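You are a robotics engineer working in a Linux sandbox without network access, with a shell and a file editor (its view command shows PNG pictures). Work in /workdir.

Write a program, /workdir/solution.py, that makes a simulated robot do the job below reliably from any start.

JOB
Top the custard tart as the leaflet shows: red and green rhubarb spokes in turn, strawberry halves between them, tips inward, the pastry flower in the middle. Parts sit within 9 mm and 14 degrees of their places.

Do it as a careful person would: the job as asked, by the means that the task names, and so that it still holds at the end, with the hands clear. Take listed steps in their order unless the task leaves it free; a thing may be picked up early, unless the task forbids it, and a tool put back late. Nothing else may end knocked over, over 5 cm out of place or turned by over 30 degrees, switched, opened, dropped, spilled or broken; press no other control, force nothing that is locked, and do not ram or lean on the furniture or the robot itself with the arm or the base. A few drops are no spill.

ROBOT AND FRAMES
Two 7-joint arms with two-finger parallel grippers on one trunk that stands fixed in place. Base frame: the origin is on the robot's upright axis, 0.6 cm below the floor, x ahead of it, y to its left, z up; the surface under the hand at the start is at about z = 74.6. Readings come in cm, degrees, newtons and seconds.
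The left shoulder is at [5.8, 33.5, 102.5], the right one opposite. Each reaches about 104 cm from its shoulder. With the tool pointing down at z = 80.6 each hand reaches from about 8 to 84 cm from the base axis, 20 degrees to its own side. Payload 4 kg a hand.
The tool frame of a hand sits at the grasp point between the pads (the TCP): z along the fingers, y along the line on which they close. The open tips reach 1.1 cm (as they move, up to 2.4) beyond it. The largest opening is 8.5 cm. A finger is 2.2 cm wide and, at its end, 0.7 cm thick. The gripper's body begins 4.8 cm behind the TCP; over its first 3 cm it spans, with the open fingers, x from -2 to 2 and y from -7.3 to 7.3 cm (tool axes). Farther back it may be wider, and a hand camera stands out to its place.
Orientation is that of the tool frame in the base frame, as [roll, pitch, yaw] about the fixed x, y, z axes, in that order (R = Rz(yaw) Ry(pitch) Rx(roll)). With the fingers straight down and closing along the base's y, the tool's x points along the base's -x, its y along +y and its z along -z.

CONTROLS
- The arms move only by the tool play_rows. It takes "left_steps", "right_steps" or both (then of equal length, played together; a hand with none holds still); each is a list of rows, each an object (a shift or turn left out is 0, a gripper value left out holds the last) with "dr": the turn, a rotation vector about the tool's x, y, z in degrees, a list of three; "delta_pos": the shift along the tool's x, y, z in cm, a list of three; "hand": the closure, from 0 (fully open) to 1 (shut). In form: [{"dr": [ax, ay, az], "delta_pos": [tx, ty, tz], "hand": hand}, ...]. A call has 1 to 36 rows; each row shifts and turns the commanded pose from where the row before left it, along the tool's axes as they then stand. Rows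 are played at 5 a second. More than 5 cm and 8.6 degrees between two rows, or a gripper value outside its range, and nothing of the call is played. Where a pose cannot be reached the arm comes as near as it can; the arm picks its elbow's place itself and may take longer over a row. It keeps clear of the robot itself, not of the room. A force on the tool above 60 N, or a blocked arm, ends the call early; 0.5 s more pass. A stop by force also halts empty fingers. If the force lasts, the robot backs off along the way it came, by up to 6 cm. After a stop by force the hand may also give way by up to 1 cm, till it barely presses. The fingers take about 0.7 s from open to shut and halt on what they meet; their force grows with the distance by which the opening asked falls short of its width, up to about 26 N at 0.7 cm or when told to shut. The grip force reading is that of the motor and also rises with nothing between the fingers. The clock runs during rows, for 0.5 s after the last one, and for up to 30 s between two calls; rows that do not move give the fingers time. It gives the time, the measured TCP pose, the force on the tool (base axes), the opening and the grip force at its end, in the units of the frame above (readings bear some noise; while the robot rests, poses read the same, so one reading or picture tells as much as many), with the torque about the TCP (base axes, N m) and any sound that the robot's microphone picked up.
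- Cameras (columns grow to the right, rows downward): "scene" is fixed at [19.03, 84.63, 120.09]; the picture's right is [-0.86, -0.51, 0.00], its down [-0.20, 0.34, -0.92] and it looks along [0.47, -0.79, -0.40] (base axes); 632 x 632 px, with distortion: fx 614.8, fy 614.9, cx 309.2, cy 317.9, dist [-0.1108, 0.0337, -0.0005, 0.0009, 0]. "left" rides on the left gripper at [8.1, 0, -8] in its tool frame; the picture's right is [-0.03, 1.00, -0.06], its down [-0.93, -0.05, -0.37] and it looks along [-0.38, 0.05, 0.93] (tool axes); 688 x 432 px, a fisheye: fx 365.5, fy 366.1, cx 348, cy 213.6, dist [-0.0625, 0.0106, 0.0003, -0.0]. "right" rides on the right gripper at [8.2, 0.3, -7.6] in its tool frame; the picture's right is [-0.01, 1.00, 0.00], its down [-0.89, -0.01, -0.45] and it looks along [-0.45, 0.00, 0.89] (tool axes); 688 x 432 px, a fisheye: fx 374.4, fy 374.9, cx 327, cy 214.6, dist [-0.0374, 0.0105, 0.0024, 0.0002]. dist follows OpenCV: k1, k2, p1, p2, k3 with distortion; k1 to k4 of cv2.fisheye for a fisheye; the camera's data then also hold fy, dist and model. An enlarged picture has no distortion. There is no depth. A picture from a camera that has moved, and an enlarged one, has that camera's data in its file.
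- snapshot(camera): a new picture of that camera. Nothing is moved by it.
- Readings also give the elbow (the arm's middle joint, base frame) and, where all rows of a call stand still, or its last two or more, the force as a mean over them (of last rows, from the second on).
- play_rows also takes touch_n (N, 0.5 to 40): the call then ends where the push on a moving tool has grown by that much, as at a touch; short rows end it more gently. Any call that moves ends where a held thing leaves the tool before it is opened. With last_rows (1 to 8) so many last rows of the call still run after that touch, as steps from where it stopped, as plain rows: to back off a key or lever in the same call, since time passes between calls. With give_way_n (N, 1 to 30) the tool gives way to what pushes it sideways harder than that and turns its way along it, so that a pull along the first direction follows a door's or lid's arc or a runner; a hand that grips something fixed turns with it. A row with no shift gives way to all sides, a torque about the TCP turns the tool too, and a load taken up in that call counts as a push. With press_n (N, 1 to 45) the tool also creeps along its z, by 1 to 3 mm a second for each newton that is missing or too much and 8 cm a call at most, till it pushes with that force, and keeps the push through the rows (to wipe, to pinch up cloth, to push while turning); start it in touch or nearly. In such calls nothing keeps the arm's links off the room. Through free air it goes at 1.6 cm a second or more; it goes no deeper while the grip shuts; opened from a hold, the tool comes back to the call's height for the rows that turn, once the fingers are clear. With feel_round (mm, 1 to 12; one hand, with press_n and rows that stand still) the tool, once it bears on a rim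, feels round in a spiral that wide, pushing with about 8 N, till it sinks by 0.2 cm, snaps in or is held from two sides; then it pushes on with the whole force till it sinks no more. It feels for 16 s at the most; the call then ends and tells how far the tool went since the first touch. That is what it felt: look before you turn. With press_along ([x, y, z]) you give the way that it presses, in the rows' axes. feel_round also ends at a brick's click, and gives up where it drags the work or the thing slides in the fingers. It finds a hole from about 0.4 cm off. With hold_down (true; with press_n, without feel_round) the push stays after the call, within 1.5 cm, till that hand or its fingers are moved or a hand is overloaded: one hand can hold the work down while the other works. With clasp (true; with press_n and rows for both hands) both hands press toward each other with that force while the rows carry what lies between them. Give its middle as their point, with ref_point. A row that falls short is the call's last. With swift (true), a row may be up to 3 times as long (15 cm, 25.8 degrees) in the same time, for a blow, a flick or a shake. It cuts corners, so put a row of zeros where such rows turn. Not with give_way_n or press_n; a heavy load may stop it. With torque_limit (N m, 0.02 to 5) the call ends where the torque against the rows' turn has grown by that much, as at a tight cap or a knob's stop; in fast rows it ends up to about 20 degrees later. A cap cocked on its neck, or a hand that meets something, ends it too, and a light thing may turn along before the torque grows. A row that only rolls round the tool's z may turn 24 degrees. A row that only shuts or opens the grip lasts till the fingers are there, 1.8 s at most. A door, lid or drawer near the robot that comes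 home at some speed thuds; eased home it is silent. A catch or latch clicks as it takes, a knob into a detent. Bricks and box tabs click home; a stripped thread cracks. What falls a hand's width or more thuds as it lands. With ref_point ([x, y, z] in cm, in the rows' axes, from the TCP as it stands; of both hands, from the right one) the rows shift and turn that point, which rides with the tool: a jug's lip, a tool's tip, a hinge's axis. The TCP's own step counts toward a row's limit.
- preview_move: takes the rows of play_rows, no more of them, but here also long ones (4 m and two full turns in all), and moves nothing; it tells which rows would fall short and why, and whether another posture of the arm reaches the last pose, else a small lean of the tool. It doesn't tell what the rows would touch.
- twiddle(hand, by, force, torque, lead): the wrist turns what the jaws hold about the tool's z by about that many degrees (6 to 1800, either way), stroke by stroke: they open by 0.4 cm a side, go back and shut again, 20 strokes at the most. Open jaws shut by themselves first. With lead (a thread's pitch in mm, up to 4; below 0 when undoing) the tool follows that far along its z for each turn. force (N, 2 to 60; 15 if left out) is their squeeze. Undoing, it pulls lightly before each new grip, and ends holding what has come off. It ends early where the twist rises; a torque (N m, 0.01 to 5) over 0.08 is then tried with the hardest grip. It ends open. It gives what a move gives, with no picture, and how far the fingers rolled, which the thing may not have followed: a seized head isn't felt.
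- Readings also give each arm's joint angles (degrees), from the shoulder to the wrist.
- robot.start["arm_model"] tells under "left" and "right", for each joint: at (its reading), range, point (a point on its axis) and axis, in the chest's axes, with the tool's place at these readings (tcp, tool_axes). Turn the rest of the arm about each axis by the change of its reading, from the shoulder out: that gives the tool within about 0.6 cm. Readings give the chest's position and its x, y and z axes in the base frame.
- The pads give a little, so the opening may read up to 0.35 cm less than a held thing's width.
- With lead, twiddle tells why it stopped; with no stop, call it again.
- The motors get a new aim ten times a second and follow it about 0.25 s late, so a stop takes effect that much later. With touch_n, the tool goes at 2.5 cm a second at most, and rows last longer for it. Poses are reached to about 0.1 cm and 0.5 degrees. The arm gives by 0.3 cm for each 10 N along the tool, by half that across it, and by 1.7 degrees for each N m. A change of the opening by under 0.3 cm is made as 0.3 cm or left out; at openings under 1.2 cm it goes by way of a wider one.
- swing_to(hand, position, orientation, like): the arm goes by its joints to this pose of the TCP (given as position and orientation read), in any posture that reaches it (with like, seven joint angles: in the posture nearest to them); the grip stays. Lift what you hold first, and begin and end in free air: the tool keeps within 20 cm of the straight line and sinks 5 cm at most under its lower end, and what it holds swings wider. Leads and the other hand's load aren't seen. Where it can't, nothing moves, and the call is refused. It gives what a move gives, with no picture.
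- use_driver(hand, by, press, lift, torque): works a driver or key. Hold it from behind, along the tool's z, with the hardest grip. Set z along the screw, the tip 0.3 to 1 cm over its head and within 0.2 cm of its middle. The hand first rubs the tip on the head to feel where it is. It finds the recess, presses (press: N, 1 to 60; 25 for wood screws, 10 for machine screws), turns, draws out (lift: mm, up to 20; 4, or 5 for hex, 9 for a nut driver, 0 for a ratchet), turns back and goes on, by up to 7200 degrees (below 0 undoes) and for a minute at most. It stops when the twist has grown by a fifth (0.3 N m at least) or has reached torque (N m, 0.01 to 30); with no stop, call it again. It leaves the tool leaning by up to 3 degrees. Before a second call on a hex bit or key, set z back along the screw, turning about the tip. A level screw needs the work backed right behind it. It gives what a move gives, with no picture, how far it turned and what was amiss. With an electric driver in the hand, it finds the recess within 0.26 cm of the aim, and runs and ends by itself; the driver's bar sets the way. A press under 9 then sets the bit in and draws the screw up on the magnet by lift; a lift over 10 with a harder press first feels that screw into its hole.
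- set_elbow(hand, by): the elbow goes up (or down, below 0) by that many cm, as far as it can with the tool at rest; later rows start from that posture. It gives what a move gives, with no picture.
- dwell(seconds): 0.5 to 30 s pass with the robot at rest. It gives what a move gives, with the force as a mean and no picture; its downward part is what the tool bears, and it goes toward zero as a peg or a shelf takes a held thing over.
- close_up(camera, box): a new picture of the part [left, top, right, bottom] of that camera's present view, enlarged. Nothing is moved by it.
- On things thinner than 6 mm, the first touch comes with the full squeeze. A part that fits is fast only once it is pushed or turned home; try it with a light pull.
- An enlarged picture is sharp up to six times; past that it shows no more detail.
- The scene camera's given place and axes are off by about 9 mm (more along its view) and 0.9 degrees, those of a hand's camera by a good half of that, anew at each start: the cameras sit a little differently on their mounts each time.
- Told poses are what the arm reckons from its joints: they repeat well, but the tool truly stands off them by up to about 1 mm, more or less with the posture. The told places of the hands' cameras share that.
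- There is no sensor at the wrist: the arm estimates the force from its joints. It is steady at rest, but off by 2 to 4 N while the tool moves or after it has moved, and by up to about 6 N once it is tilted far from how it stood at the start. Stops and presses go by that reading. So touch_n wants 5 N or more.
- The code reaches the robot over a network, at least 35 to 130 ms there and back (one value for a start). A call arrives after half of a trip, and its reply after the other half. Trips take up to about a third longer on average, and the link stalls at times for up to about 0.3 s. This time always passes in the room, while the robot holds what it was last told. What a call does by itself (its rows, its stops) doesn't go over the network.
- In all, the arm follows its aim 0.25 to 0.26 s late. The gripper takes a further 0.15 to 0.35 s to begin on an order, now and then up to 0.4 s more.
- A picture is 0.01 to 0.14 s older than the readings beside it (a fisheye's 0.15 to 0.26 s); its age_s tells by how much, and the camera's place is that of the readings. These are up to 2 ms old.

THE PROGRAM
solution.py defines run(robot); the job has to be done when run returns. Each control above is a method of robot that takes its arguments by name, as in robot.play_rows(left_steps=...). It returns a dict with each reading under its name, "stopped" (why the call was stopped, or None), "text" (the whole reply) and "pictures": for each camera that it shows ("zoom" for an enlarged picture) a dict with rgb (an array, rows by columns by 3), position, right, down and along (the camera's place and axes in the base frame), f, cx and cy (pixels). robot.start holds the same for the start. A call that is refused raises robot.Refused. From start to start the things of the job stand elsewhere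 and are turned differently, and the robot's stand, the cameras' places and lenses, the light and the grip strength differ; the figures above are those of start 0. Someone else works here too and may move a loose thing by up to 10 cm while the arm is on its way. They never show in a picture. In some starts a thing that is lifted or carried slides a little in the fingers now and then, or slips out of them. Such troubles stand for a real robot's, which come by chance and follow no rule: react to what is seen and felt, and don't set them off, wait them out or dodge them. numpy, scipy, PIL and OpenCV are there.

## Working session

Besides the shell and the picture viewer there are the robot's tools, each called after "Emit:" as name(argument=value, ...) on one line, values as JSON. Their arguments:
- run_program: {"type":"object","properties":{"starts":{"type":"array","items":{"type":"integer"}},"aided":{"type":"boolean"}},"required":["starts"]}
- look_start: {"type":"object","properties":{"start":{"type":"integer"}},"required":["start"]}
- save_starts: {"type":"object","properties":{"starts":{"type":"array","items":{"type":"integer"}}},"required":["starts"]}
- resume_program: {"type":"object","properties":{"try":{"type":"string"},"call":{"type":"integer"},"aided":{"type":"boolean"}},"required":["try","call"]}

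Start 0 reads:
time_s: 0.0
left_position: [49.91, 21.59, 104.09]
left_orientation: [-179.9, 0.2, 180.0]
left_contact_force: [0.0, 0.0, 0.0]
left_moment: [0.0, 0.0, 0.0]
left_finger_gap: 8.5
left_finger_force: 0.1
left_joint angles: [-20.9, 31.2, -59.4, 81.0, 26.8, 82.5, 141.8]
left_elbow: [25.6, 41.41, 138.81]
right_position: [51.39, -17.61, 99.56]
right_orientation: [180.0, 0.0, 180.0]
right_contact_force: [0.0, 0.0, 0.0]
right_moment: [0.0, 0.0, 0.0]
right_finger_gap: 8.5
right_finger_force: 0.1
right_joint angles: [-8.5, 32.5, -45.4, 81.8, 23.3, 75.3, 141.7]
right_elbow: [27.92, -36.99, 138.19]
chest position: [-0.01, 0.0, 102.48]
chest axes: [[1.0, 0.0, 0.0], [0.0, 1.0, 0.0], [0.0, 0.0, 1.0]]
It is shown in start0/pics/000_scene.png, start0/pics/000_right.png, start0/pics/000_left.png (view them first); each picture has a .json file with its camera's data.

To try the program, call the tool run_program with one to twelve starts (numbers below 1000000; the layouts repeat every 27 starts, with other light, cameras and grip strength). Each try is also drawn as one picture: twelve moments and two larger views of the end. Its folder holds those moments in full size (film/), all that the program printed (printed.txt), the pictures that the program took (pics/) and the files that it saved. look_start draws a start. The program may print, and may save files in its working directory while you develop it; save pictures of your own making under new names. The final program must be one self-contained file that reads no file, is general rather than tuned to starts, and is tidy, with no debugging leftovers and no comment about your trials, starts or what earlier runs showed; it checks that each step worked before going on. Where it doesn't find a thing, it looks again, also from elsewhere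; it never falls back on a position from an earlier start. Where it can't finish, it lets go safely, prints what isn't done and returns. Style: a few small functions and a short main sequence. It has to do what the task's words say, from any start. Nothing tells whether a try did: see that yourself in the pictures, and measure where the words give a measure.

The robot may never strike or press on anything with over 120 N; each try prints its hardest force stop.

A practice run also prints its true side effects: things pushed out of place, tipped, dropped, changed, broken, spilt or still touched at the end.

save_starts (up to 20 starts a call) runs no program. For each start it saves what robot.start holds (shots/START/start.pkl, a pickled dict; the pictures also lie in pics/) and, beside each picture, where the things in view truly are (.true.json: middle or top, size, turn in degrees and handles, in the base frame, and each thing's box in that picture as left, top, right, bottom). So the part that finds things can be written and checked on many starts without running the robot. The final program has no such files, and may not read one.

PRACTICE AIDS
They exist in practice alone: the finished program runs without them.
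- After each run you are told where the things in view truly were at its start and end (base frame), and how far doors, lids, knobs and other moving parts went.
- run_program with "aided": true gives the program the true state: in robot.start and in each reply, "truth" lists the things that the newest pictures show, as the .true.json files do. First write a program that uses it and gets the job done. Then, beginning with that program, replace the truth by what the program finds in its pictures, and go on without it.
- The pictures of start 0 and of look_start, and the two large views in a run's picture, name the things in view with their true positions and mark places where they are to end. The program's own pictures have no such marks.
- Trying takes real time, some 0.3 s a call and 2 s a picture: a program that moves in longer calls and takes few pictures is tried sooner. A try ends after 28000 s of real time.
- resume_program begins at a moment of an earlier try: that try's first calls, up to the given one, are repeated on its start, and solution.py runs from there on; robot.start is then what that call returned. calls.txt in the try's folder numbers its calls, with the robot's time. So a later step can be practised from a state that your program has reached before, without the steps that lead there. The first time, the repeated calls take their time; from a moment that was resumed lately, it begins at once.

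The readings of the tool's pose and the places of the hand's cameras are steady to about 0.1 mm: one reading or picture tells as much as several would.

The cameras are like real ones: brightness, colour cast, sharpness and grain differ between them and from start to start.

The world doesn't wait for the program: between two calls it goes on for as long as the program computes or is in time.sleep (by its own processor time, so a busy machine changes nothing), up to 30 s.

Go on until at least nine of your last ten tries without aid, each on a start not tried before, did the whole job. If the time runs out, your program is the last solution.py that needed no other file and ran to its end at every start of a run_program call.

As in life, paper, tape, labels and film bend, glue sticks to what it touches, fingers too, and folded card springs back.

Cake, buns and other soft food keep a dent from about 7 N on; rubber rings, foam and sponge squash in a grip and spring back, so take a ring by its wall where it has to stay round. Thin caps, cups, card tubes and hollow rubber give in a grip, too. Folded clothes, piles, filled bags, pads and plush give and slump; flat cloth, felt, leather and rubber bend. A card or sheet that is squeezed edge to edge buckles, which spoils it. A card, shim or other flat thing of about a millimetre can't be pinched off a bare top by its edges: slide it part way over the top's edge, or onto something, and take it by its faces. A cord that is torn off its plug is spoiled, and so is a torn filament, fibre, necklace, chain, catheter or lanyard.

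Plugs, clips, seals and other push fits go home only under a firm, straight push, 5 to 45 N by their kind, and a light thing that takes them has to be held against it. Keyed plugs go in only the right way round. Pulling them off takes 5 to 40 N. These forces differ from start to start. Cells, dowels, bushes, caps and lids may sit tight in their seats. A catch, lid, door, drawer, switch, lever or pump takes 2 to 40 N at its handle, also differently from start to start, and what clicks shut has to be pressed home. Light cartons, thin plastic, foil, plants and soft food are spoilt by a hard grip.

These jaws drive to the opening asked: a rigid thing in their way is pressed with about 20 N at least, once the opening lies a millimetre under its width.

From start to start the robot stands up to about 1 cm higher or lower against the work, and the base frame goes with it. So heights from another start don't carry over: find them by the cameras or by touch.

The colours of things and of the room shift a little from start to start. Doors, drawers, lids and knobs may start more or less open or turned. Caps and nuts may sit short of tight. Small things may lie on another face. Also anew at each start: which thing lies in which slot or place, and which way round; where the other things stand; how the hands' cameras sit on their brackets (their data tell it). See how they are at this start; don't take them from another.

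View /workdir/start0/pics/000_scene.png

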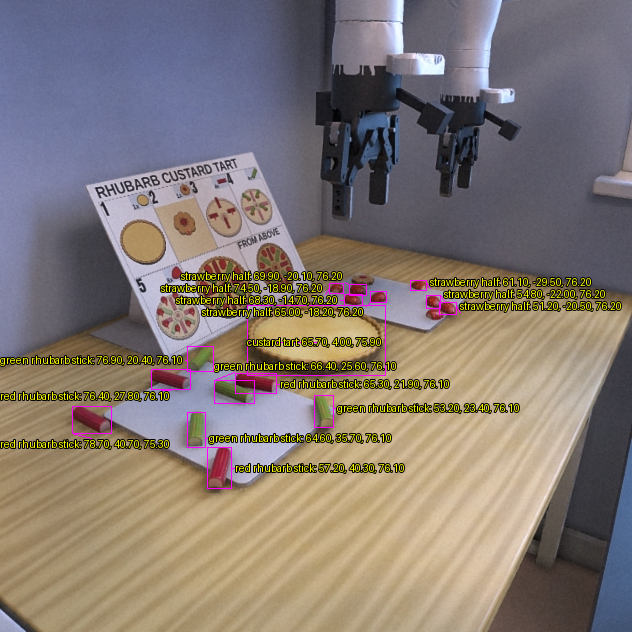

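View /workdir/start0/pics/000_right.png

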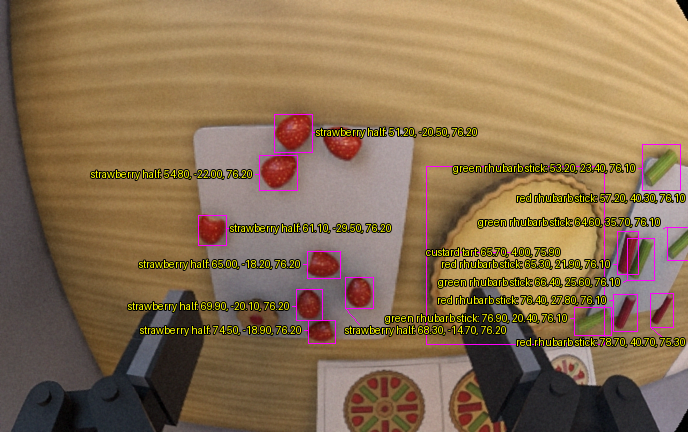

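View /workdir/start0/pics/000_left.png

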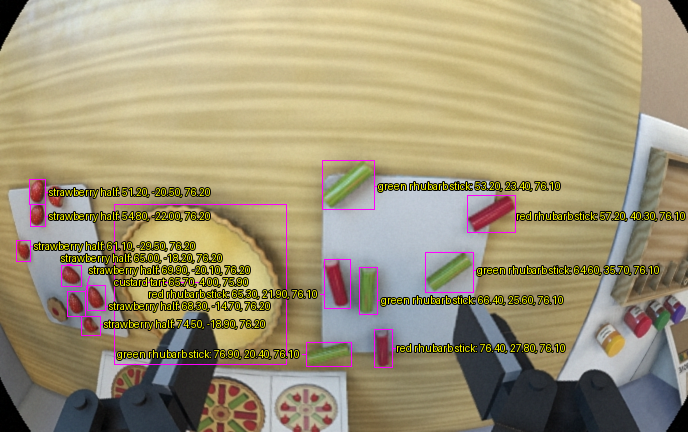

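```bash
cd /workdir; ls -laR . | head -50; for f in start0/pics/*.json; do echo $f; cat $f; echo; done; nproc; free -g; python3 -V; python3 -c "import cv2,numpy,scipy;print(cv2.__version__,numpy.__version__,scipy.__version__)"; pip list 2>/dev/null
```

```text
.:
total 16
drwxr-xr-x  4 agent agent 4096 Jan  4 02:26 .
drwxr-xr-x 22 root  root  4096 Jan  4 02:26 ..
drwxr-xr-x  2 agent agent 4096 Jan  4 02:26 pics
drwxr-xr-x  3 agent agent 4096 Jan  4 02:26 start0

./pics:
total 8
drwxr-xr-x 2 agent agent 4096 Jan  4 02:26 .
drwxr-xr-x 4 agent agent 4096 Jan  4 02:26 ..

./start0:
total 12
drwxr-xr-x 3 agent agent 4096 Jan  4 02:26 .
drwxr-xr-x 4 agent agent 4096 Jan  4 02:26 ..
drwxr-xr-x 2 agent agent 4096 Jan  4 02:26 pics

./start0/pics:
total 1492
drwxr-xr-x 2 agent agent   4096 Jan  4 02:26 .
drwxr-xr-x 3 agent agent   4096 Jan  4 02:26 ..
-rw-r--r-- 1 agent agent    270 Jan  1  1970 000_left.json
-rw-r--r-- 1 agent agent 433576 Jan  1  1970 000_left.png
-rw-r--r-- 1 agent agent    272 Jan  1  1970 000_right.json
-rw-r--r-- 1 agent agent 465658 Jan  1  1970 000_right.png
-rw-r--r-- 1 agent agent    274 Jan  1  1970 000_scene.json
-rw-r--r-- 1 agent agent 602809 Jan  1  1970 000_scene.png
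start0/pics/000_left.json
{"position": [41.92, 21.65, 112.24], "right": [0.0303, 0.9978, 0.0604], "down": [0.9247, -0.0509, 0.3774], "along": [0.3796, 0.0444, -0.9241], "f": 365.5, "cx": 348.0, "cy": 213.6, "fy": 366.1, "dist": [-0.0625, 0.0106, 0.0003, -0.0], "model": "fisheye", "age_s": 0.167}
start0/pics/000_right.json
{"position": [43.1, -17.24, 107.13], "right": [0.0105, 0.9999, 0.0008], "down": [0.8945, -0.0098, 0.4468], "along": [0.4468, -0.004, -0.8946], "f": 374.4, "cx": 327.0, "cy": 214.6, "fy": 374.9, "dist": [-0.0374, 0.0105, 0.0024, 0.0002], "model": "fisheye", "age_s": 0.234}
start0/pics/000_scene.json
{"position": [19.03, 84.63, 120.09], "right": [-0.8611, -0.5085, 0.0], "down": [-0.202, 0.342, -0.9177], "along": [0.4667, -0.7902, -0.3972], "f": 614.8, "cx": 309.2, "cy": 317.9, "fy": 614.9, "dist": [-0.1108, 0.0337, -0.0005, 0.0009, 0], "model": "radial", "age_s": 0.064}
2
               total        used        free      shared  buff/cache   available
Mem:               3           0           3           0           0           3
Swap:              0           0           0
Python 3.13.15
4.12.0 2.3.5 1.16.1
```

Emit:
save_starts(starts=[0,1,2,3,4,5,6,7,8,9,10,11,12,13,14,15,16,17,18,19])

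```text
shots/0: start.pkl, pics/000_scene.true.json, pics/000_right.true.json, pics/000_left.true.json
shots/1: start.pkl, pics/000_scene.true.json, pics/000_right.true.json, pics/000_left.true.json
shots/2: start.pkl, pics/000_scene.true.json, pics/000_right.true.json, pics/000_left.true.json
shots/3: start.pkl, pics/000_scene.true.json, pics/000_right.true.json, pics/000_left.true.json
shots/4: start.pkl, pics/000_scene.true.json, pics/000_right.true.json, pics/000_left.true.json
shots/5: start.pkl, pics/000_scene.true.json, pics/000_right.true.json, pics/000_left.true.json
shots/6: start.pkl, pics/000_scene.true.json, pics/000_right.true.json, pics/000_left.true.json
shots/7: start.pkl, pics/000_scene.true.json, pics/000_right.true.json, pics/000_left.true.json
shots/8: start.pkl, pics/000_scene.true.json, pics/000_right.true.json, pics/000_left.true.json
shots/9: start.pkl, pics/000_scene.true.json, pics/000_right.true.json, pics/000_left.true.json
shots/10: start.pkl, pics/000_scene.true.json, pics/000_right.true.json, pics/000_left.true.json
shots/11: start.pkl, pics/000_scene.true.json, pics/000_right.true.json, pics/000_left.true.json
shots/12: start.pkl, pics/000_scene.true.json, pics/000_right.true.json, pics/000_left.true.json
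shots/13: start.pkl, pics/000_scene.true.json, pics/000_right.true.json, pics/000_left.true.json
shots/14: start.pkl, pics/000_scene.true.json, pics/000_right.true.json, pics/000_left.true.json
shots/15: start.pkl, pics/000_scene.true.json, pics/000_right.true.json, pics/000_left.true.json
shots/16: start.pkl, pics/000_scene.true.json, pics/000_right.true.json, pics/000_left.true.json
shots/17: start.pkl, pics/000_scene.true.json, pics/000_right.true.json, pics/000_left.true.json
shots/18: start.pkl, pics/000_scene.true.json, pics/000_right.true.json, pics/000_left.true.json
shots/19: start.pkl, pics/000_scene.true.json, pics/000_right.true.json, pics/000_left.true.json
```

Emit:
save_starts(starts=[20,21,22,23,24,25,26])

```text
shots/20: start.pkl, pics/000_scene.true.json, pics/000_right.true.json, pics/000_left.true.json
shots/21: start.pkl, pics/000_scene.true.json, pics/000_right.true.json, pics/000_left.true.json
shots/22: start.pkl, pics/000_scene.true.json, pics/000_right.true.json, pics/000_left.true.json
shots/23: start.pkl, pics/000_scene.true.json, pics/000_right.true.json, pics/000_left.true.json
shots/24: start.pkl, pics/000_scene.true.json, pics/000_right.true.json, pics/000_left.true.json
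shots/25: start.pkl, pics/000_scene.true.json, pics/000_right.true.json, pics/000_left.true.json
shots/26: start.pkl, pics/000_scene.true.json, pics/000_right.true.json, pics/000_left.true.json
```

```bash
cd /workdir; ls shots/0 shots/0/pics; for c in scene right left; do echo $c; cat shots/0/pics/000_$c.true.json; echo; done; python3 -c "
import pickle
d=pickle.load(open('shots/0/start.pkl','rb'))
for k,v in d.items():
    if k!='pictures': print(k,repr(v))
for k,v in d['pictures'].items():
    print(k,{a:(b if a!='rgb' else b.shape) for a,b in v.items()})
"
```

```text
shots/0:
pics
start.pkl

shots/0/pics:
000_left.json
000_left.png
000_left.true.json
000_right.json
000_right.png
000_right.true.json
000_scene.json
000_scene.png
000_scene.true.json
scene
{"time_s": 0.0, "things": [{"name": "custard tart", "centre": [65.7, 4.0, 75.9], "size": [22.8, 22.8, 2.7], "yaw": -106.0, "tilt": 0, "foot_top_z": [74.6, 77.3], "box": [247, 305, 385, 375]}, {"name": "red rhubarb stick", "centre": [57.2, 40.3, 76.1], "size": [5.8, 1.8, 1.4], "yaw": 119.0, "tilt": 0, "foot_top_z": [75.4, 76.8], "box": [207, 447, 231, 488]}, {"name": "green rhubarb stick", "centre": [64.6, 35.7, 76.1], "size": [5.8, 1.8, 1.4], "yaw": -52.0, "tilt": 0, "foot_top_z": [75.4, 76.8], "box": [187, 412, 205, 447]}, {"name": "red rhubarb stick", "centre": [76.4, 27.8, 76.1], "size": [5.8, 1.8, 1.4], "yaw": -175.0, "tilt": 0, "foot_top_z": [75.4, 76.8], "box": [151, 369, 190, 389]}, {"name": "green rhubarb stick", "centre": [53.2, 23.4, 76.1], "size": [5.8, 1.8, 1.4], "yaw": -51.0, "tilt": 0, "foot_top_z": [75.4, 76.8], "box": [314, 395, 333, 427]}, {"name": "red rhubarb stick", "centre": [65.3, 21.9, 76.1], "size": [5.8, 1.8, 1.4], "yaw": 10.0, "tilt": 0, "foot_top_z": [75.4, 76.8], "box": [235, 373, 276, 393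]}, {"name": "green rhubarb stick", "centre": [66.4, 25.6, 76.1], "size": [5.8, 1.8, 1.4], "yaw": 177.0, "tilt": 0, "foot_top_z": [75.4, 76.8], "box": [214, 380, 254, 403]}, {"name": "red rhubarb stick", "centre": [78.7, 40.7, 75.3], "size": [5.8, 1.8, 1.4], "yaw": 176.0, "tilt": 0, "foot_top_z": [74.6, 76.0], "box": [72, 406, 111, 433]}, {"name": "green rhubarb stick", "centre": [76.9, 20.4, 76.1], "size": [5.8, 1.8, 1.4], "yaw": -72.0, "tilt": 0, "foot_top_z": [75.4, 76.8], "box": [187, 346, 213, 371]}, {"name": "strawberry half", "centre": [51.2, -20.5, 76.2], "size": [3.2, 2.8, 1.5], "yaw": 134.0, "tilt": 0, "foot_top_z": [75.4, 76.9], "box": [439, 302, 456, 314]}, {"name": "strawberry half", "centre": [54.8, -22.0, 76.2], "size": [3.2, 2.8, 1.5], "yaw": 123.0, "tilt": 0, "foot_top_z": [75.4, 76.9], "box": [426, 295, 440, 308]}, {"name": "strawberry half", "centre": [69.9, -20.1, 76.2], "size": [3.2, 2.8, 1.5], "yaw": 177.0, "tilt": 0, "foot_top_z": [75.4, 76.9], "box": [349, 284, 366, 295]}, {"name": "strawberry half", "centre": [68.3, -14.7, 76.2], "size": [3.2, 2.8, 1.5], "yaw": -177.0, "tilt": 0, "foot_top_z": [75.4, 76.9], "box": [344, 294, 362, 305]}, {"name": "strawberry half", "centre": [65.0, -18.2, 76.2], "size": [3.2, 2.8, 1.5], "yaw": 68.0, "tilt": 0, "foot_top_z": [75.4, 76.9], "box": [370, 291, 386, 302]}, {"name": "strawberry half", "centre": [61.1, -29.5, 76.2], "size": [3.2, 2.8, 1.5], "yaw": -20.0, "tilt": 0, "foot_top_z": [75.4, 76.9], "box": [410, 280, 426, 290]}, {"name": "strawberry half", "centre": [74.5, -18.9, 76.2], "size": [3.2, 2.8, 1.5], "yaw": -70.0, "tilt": 0, "foot_top_z": [75.4, 76.9], "box": [329, 283, 343, 293]}]}
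right
{"time_s": 0.0, "things": [{"name": "custard tart", "centre": [65.7, 4.0, 75.9], "size": [22.8, 22.8, 2.7], "yaw": -106.0, "tilt": 0, "foot_top_z": [74.6, 77.3], "box": [426, 166, 604, 344]}, {"name": "red rhubarb stick", "centre": [57.2, 40.3, 76.1], "size": [5.8, 1.8, 1.4], "yaw": 119.0, "tilt": 0, "foot_top_z": [75.4, 76.8], "box": [697, 183, 724, 213]}, {"name": "green rhubarb stick", "centre": [64.6, 35.7, 76.1], "size": [5.8, 1.8, 1.4], "yaw": -52.0, "tilt": 0, "foot_top_z": [75.4, 76.8], "box": [667, 227, 696, 260]}, {"name": "red rhubarb stick", "centre": [76.4, 27.8, 76.1], "size": [5.8, 1.8, 1.4], "yaw": -175.0, "tilt": 0, "foot_top_z": [75.4, 76.8], "box": [613, 294, 637, 331]}, {"name": "green rhubarb stick", "centre": [53.2, 23.4, 76.1], "size": [5.8, 1.8, 1.4], "yaw": -51.0, "tilt": 0, "foot_top_z": [75.4, 76.8], "box": [642, 144, 680, 190]}, {"name": "red rhubarb stick", "centre": [65.3, 21.9, 76.1], "size": [5.8, 1.8, 1.4], "yaw": 10.0, "tilt": 0, "foot_top_z": [75.4, 76.8], "box": [617, 231, 638, 274]}, {"name": "green rhubarb stick", "centre": [66.4, 25.6, 76.1], "size": [5.8, 1.8, 1.4], "yaw": 177.0, "tilt": 0, "foot_top_z": [75.4, 76.8], "box": [627, 238, 654, 280]}, {"name": "red rhubarb stick", "centre": [78.7, 40.7, 75.3], "size": [5.8, 1.8, 1.4], "yaw": 176.0, "tilt": 0, "foot_top_z": [74.6, 76.0], "box": [650, 293, 673, 327]}, {"name": "green rhubarb stick", "centre": [76.9, 20.4, 76.1], "size": [5.8, 1.8, 1.4], "yaw": -72.0, "tilt": 0, "foot_top_z": [75.4, 76.8], "box": [574, 307, 611, 335]}, {"name": "strawberry half", "centre": [51.2, -20.5, 76.2], "size": [3.2, 2.8, 1.5], "yaw": 134.0, "tilt": 0, "foot_top_z": [75.4, 76.9], "box": [274, 114, 312, 152]}, {"name": "strawberry half", "centre": [54.8, -22.0, 76.2], "size": [3.2, 2.8, 1.5],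 "yaw": 123.0, "tilt": 0, "foot_top_z": [75.4, 76.9], "box": [259, 155, 297, 190]}, {"name": "strawberry half", "centre": [69.9, -20.1, 76.2], "size": [3.2, 2.8, 1.5], "yaw": 177.0, "tilt": 0, "foot_top_z": [75.4, 76.9], "box": [296, 289, 322, 320]}, {"name": "strawberry half", "centre": [68.3, -14.7, 76.2], "size": [3.2, 2.8, 1.5], "yaw": -177.0, "tilt": 0, "foot_top_z": [75.4, 76.9], "box": [345, 277, 373, 308]}, {"name": "strawberry half", "centre": [65.0, -18.2, 76.2], "size": [3.2, 2.8, 1.5], "yaw": 68.0, "tilt": 0, "foot_top_z": [75.4, 76.9], "box": [307, 251, 340, 278]}, {"name": "strawberry half", "centre": [61.1, -29.5, 76.2], "size": [3.2, 2.8, 1.5], "yaw": -20.0, "tilt": 0, "foot_top_z": [75.4, 76.9], "box": [198, 215, 226, 245]}, {"name": "strawberry half", "centre": [74.5, -18.9, 76.2], "size": [3.2, 2.8, 1.5], "yaw": -70.0, "tilt": 0, "foot_top_z": [75.4, 76.9], "box": [308, 320, 335, 343]}]}
left
{"time_s": 0.0, "things": [{"name": "custard tart", "centre": [65.7, 4.0, 75.9], "size": [22.8, 22.8, 2.7], "yaw": -106.0, "tilt": 0, "foot_top_z": [74.6, 77.3], "box": [114, 204, 286, 364]}, {"name": "red rhubarb stick", "centre": [57.2, 40.3, 76.1], "size": [5.8, 1.8, 1.4], "yaw": 119.0, "tilt": 0, "foot_top_z": [75.4, 76.8], "box": [467, 195, 515, 232]}, {"name": "green rhubarb stick", "centre": [64.6, 35.7, 76.1], "size": [5.8, 1.8, 1.4], "yaw": -52.0, "tilt": 0, "foot_top_z": [75.4, 76.8], "box": [425, 252, 473, 292]}, {"name": "red rhubarb stick", "centre": [76.4, 27.8, 76.1], "size": [5.8, 1.8, 1.4], "yaw": -175.0, "tilt": 0, "foot_top_z": [75.4, 76.8], "box": [374, 329, 392, 367]}, {"name": "green rhubarb stick", "centre": [53.2, 23.4, 76.1], "size": [5.8, 1.8, 1.4], "yaw": -51.0, "tilt": 0, "foot_top_z": [75.4, 76.8], "box": [322, 160, 374, 209]}, {"name":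 "red rhubarb stick", "centre": [65.3, 21.9, 76.1], "size": [5.8, 1.8, 1.4], "yaw": 10.0, "tilt": 0, "foot_top_z": [75.4, 76.8], "box": [324, 259, 350, 308]}, {"name": "green rhubarb stick", "centre": [66.4, 25.6, 76.1], "size": [5.8, 1.8, 1.4], "yaw": 177.0, "tilt": 0, "foot_top_z": [75.4, 76.8], "box": [359, 267, 377, 314]}, {"name": "red rhubarb stick", "centre": [78.7, 40.7, 75.3], "size": [5.8, 1.8, 1.4], "yaw": 176.0, "tilt": 0, "foot_top_z": [74.6, 76.0]}, {"name": "green rhubarb stick", "centre": [76.9, 20.4, 76.1], "size": [5.8, 1.8, 1.4], "yaw": -72.0, "tilt": 0, "foot_top_z": [75.4, 76.8], "box": [306, 342, 351, 366]}, {"name": "strawberry half", "centre": [51.2, -20.5, 76.2], "size": [3.2, 2.8, 1.5], "yaw": 134.0, "tilt": 0, "foot_top_z": [75.4, 76.9], "box": [29, 179, 45, 204]}, {"name": "strawberry half", "centre": [54.8, -22.0, 76.2], "size": [3.2, 2.8, 1.5], "yaw": 123.0, "tilt": 0, "foot_top_z": [75.4, 76.9], "box": [30, 204, 45, 226]}, {"name": "strawberry half", "centre": [69.9, -20.1, 76.2], "size": [3.2, 2.8, 1.5], "yaw": 177.0, "tilt": 0, "foot_top_z": [75.4, 76.9], "box": [67, 291, 85, 316]}, {"name": "strawberry half", "centre": [68.3, -14.7, 76.2], "size": [3.2, 2.8, 1.5], "yaw": -177.0, "tilt": 0, "foot_top_z": [75.4, 76.9], "box": [87, 285, 105, 310]}, {"name": "strawberry half", "centre": [65.0, -18.2, 76.2], "size": [3.2, 2.8, 1.5], "yaw": 68.0, "tilt": 0, "foot_top_z": [75.4, 76.9], "box": [61, 265, 81, 286]}, {"name": "strawberry half", "centre": [61.1, -29.5, 76.2], "size": [3.2, 2.8, 1.5], "yaw": -20.0, "tilt": 0, "foot_top_z": [75.4, 76.9], "box": [16, 240, 30, 261]}, {"name": "strawberry half", "centre": [74.5, -18.9, 76.2], "size": [3.2, 2.8, 1.5], "yaw": -70.0, "tilt": 0, "foot_top_z": [75.4, 76.9], "box": [81, 316, 100, 335]}]}
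stopped None
text 'time_s: 0.0\nleft_position: [49.91, 21.59, 104.09]\nleft_orientation: [-179.9, 0.2, 180.0]\nleft_contact_force: [0.0, 0.0, 0.0]\nleft_moment: [0.0, 0.0, 0.0]\nleft_finger_gap: 8.5\nleft_finger_force: 0.1\nleft_joint angles: [-20.9, 31.2, -59.4, 81.0, 26.8, 82.5, 141.8]\nleft_elbow: [25.6, 41.41, 138.81]\nright_position: [51.39, -17.61, 99.56]\nright_orientation: [180.0, 0.0, 180.0]\nright_contact_force: [0.0, 0.0, 0.0]\nright_moment: [0.0, 0.0, 0.0]\nright_finger_gap: 8.5\nright_finger_force: 0.1\nright_joint angles: [-8.5, 32.5, -45.4, 81.8, 23.3, 75.3, 141.7]\nright_elbow: [27.92, -36.99, 138.19]\nchest position: [-0.01, 0.0, 102.48]\nchest axes: [[1.0, 0.0, 0.0], [0.0, 1.0, 0.0], [0.0, 0.0, 1.0]]'
time_s 0.0
left_position [49.91, 21.59, 104.09]
left_orientation [-179.9, 0.2, 180.0]
left_contact_force [0.0, 0.0, 0.0]
left_moment [0.0, 0.0, 0.0]
left_finger_gap 8.5
left_finger_force 0.1
left_joint angles [-20.9, 31.2, -59.4, 81.0, 26.8, 82.5, 141.8]
left_elbow [25.6, 41.41, 138.81]
right_position [51.39, -17.61, 99.56]
right_orientation [180.0, 0.0, 180.0]
right_contact_force [0.0, 0.0, 0.0]
right_moment [0.0, 0.0, 0.0]
right_finger_gap 8.5
right_finger_force 0.1
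right_joint angles [-8.5, 32.5, -45.4, 81.8, 23.3, 75.3, 141.7]
right_elbow [27.92, -36.99, 138.19]
chest position [-0.01, 0.0, 102.48]
chest axes [[1.0, 0.0, 0.0], [0.0, 1.0, 0.0], [0.0, 0.0, 1.0]]
arm_model {'left': {'at': [-20.85, 31.2, -59.41, 81.02, 26.78, 82.52, 141.84], 'range': [[-175.0, 175.0], [-126.0, 126.0], [-175.0, 175.0], [2.0, 145.0], [-175.0, 175.0], [-117.0, 117.0], [-175.0, 175.0]], 'point': [[6.0, 33.0, -12.84], [5.81, 33.5, 0.0], [15.77, 37.98, 18.0], [25.63, 41.39, 36.28], [41.56, 28.15, 33.92], [49.82, 21.64, 32.57], [49.86, 21.61, 15.83]], 'axis': [[0.0, 0.0, -1.0], [-0.356, 0.9345, 0.0], [0.4841, 0.1844, 0.8554], [0.5069, 0.7377, -0.4459], [0.7801, -0.6127, -0.1268], [0.6178, 0.7864, 0.0011], [0.0033, -0.0012, -1.0]], 'slides': [False, False, False, False, False, False, False], 'tcp': [49.91, 21.59, 1.62], 'tool_axes': [[-1.0, -0.0001, -0.0033], [-0.0001, 1.0, -0.0012], [0.0033, -0.0012, -1.0]]}, 'right': {'at': [-8.46, 32.49, -45.38, 81.78, 23.26, 75.34, 141.7], 'range': [[-175.0, 175.0], [-126.0, 126.0], [-175.0, 175.0], [2.0, 145.0], [-175.0, 175.0], [-117.0, 117.0], [-175.0, 175.0]], 'point': [[6.0, -33.0, -12.84], [5.92, -33.53, 0.0], [17.01, -35.83, 17.74], [27.87, -36.99, 35.73], [43.39, -24.0, 30.71], [51.42, -17.64, 28.03], [51.41, -17.62, 11.28]], 'axis': [[0.0, 0.0, 1.0], [0.1472, 0.9891, 0.0], [-0.5313, 0.079, -0.8435], [-0.4905, 0.7831, 0.3824], [-0.7596, -0.5993, 0.2528], [-0.6193, 0.7851, 0.0004], [0.0001, -0.0004, 1.0]], 'slides': [False, False, False, False, False, False, False], 'tcp': [51.41, -17.61, -2.92], 'tool_axes': [[-1.0, 0.0006, 0.0001], [0.0006, 1.0, 0.0004], [-0.0001, 0.0004, -1.0]]}}
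scene {'position': array([ 19.03,  84.63, 120.09]), 'right': array([-0.8611, -0.5085,  0.    ]), 'down': array([-0.202 ,  0.342 , -0.9177]), 'along': array([ 0.4667, -0.7902, -0.3972]), 'f': 614.8, 'cx': 309.2, 'cy': 317.9, 'fy': 614.9, 'dist': array([-0.1108,  0.0337, -0.0005,  0.0009,  0.    ]), 'model': 'radial', 'age_s': 0.064, 'rgb': (632, 632, 3)}
right {'position': array([ 43.1 , -17.24, 107.13]), 'right': array([1.050e-02, 9.999e-01, 8.000e-04]), 'down': array([ 0.8945, -0.0098,  0.4468]), 'along': array([ 0.4468, -0.004 , -0.8946]), 'f': 374.4, 'cx': 327.0, 'cy': 214.6, 'fy': 374.9, 'dist': array([-0.0374,  0.0105,  0.0024,  0.0002]), 'model': 'fisheye', 'age_s': 0.234, 'rgb': (432, 688, 3)}
left {'position': array([ 41.92,  21.65, 112.24]), 'right': array([0.0303, 0.9978, 0.0604]), 'down': array([ 0.9247, -0.0509,  0.3774]), 'along': array([ 0.3796,  0.0444, -0.9241]), 'f': 365.5, 'cx': 348.0, 'cy': 213.6, 'fy': 366.1, 'dist': array([-0.0625,  0.0106,  0.0003, -0.    ]), 'model': 'fisheye', 'age_s': 0.167, 'rgb': (432, 688, 3)}
```

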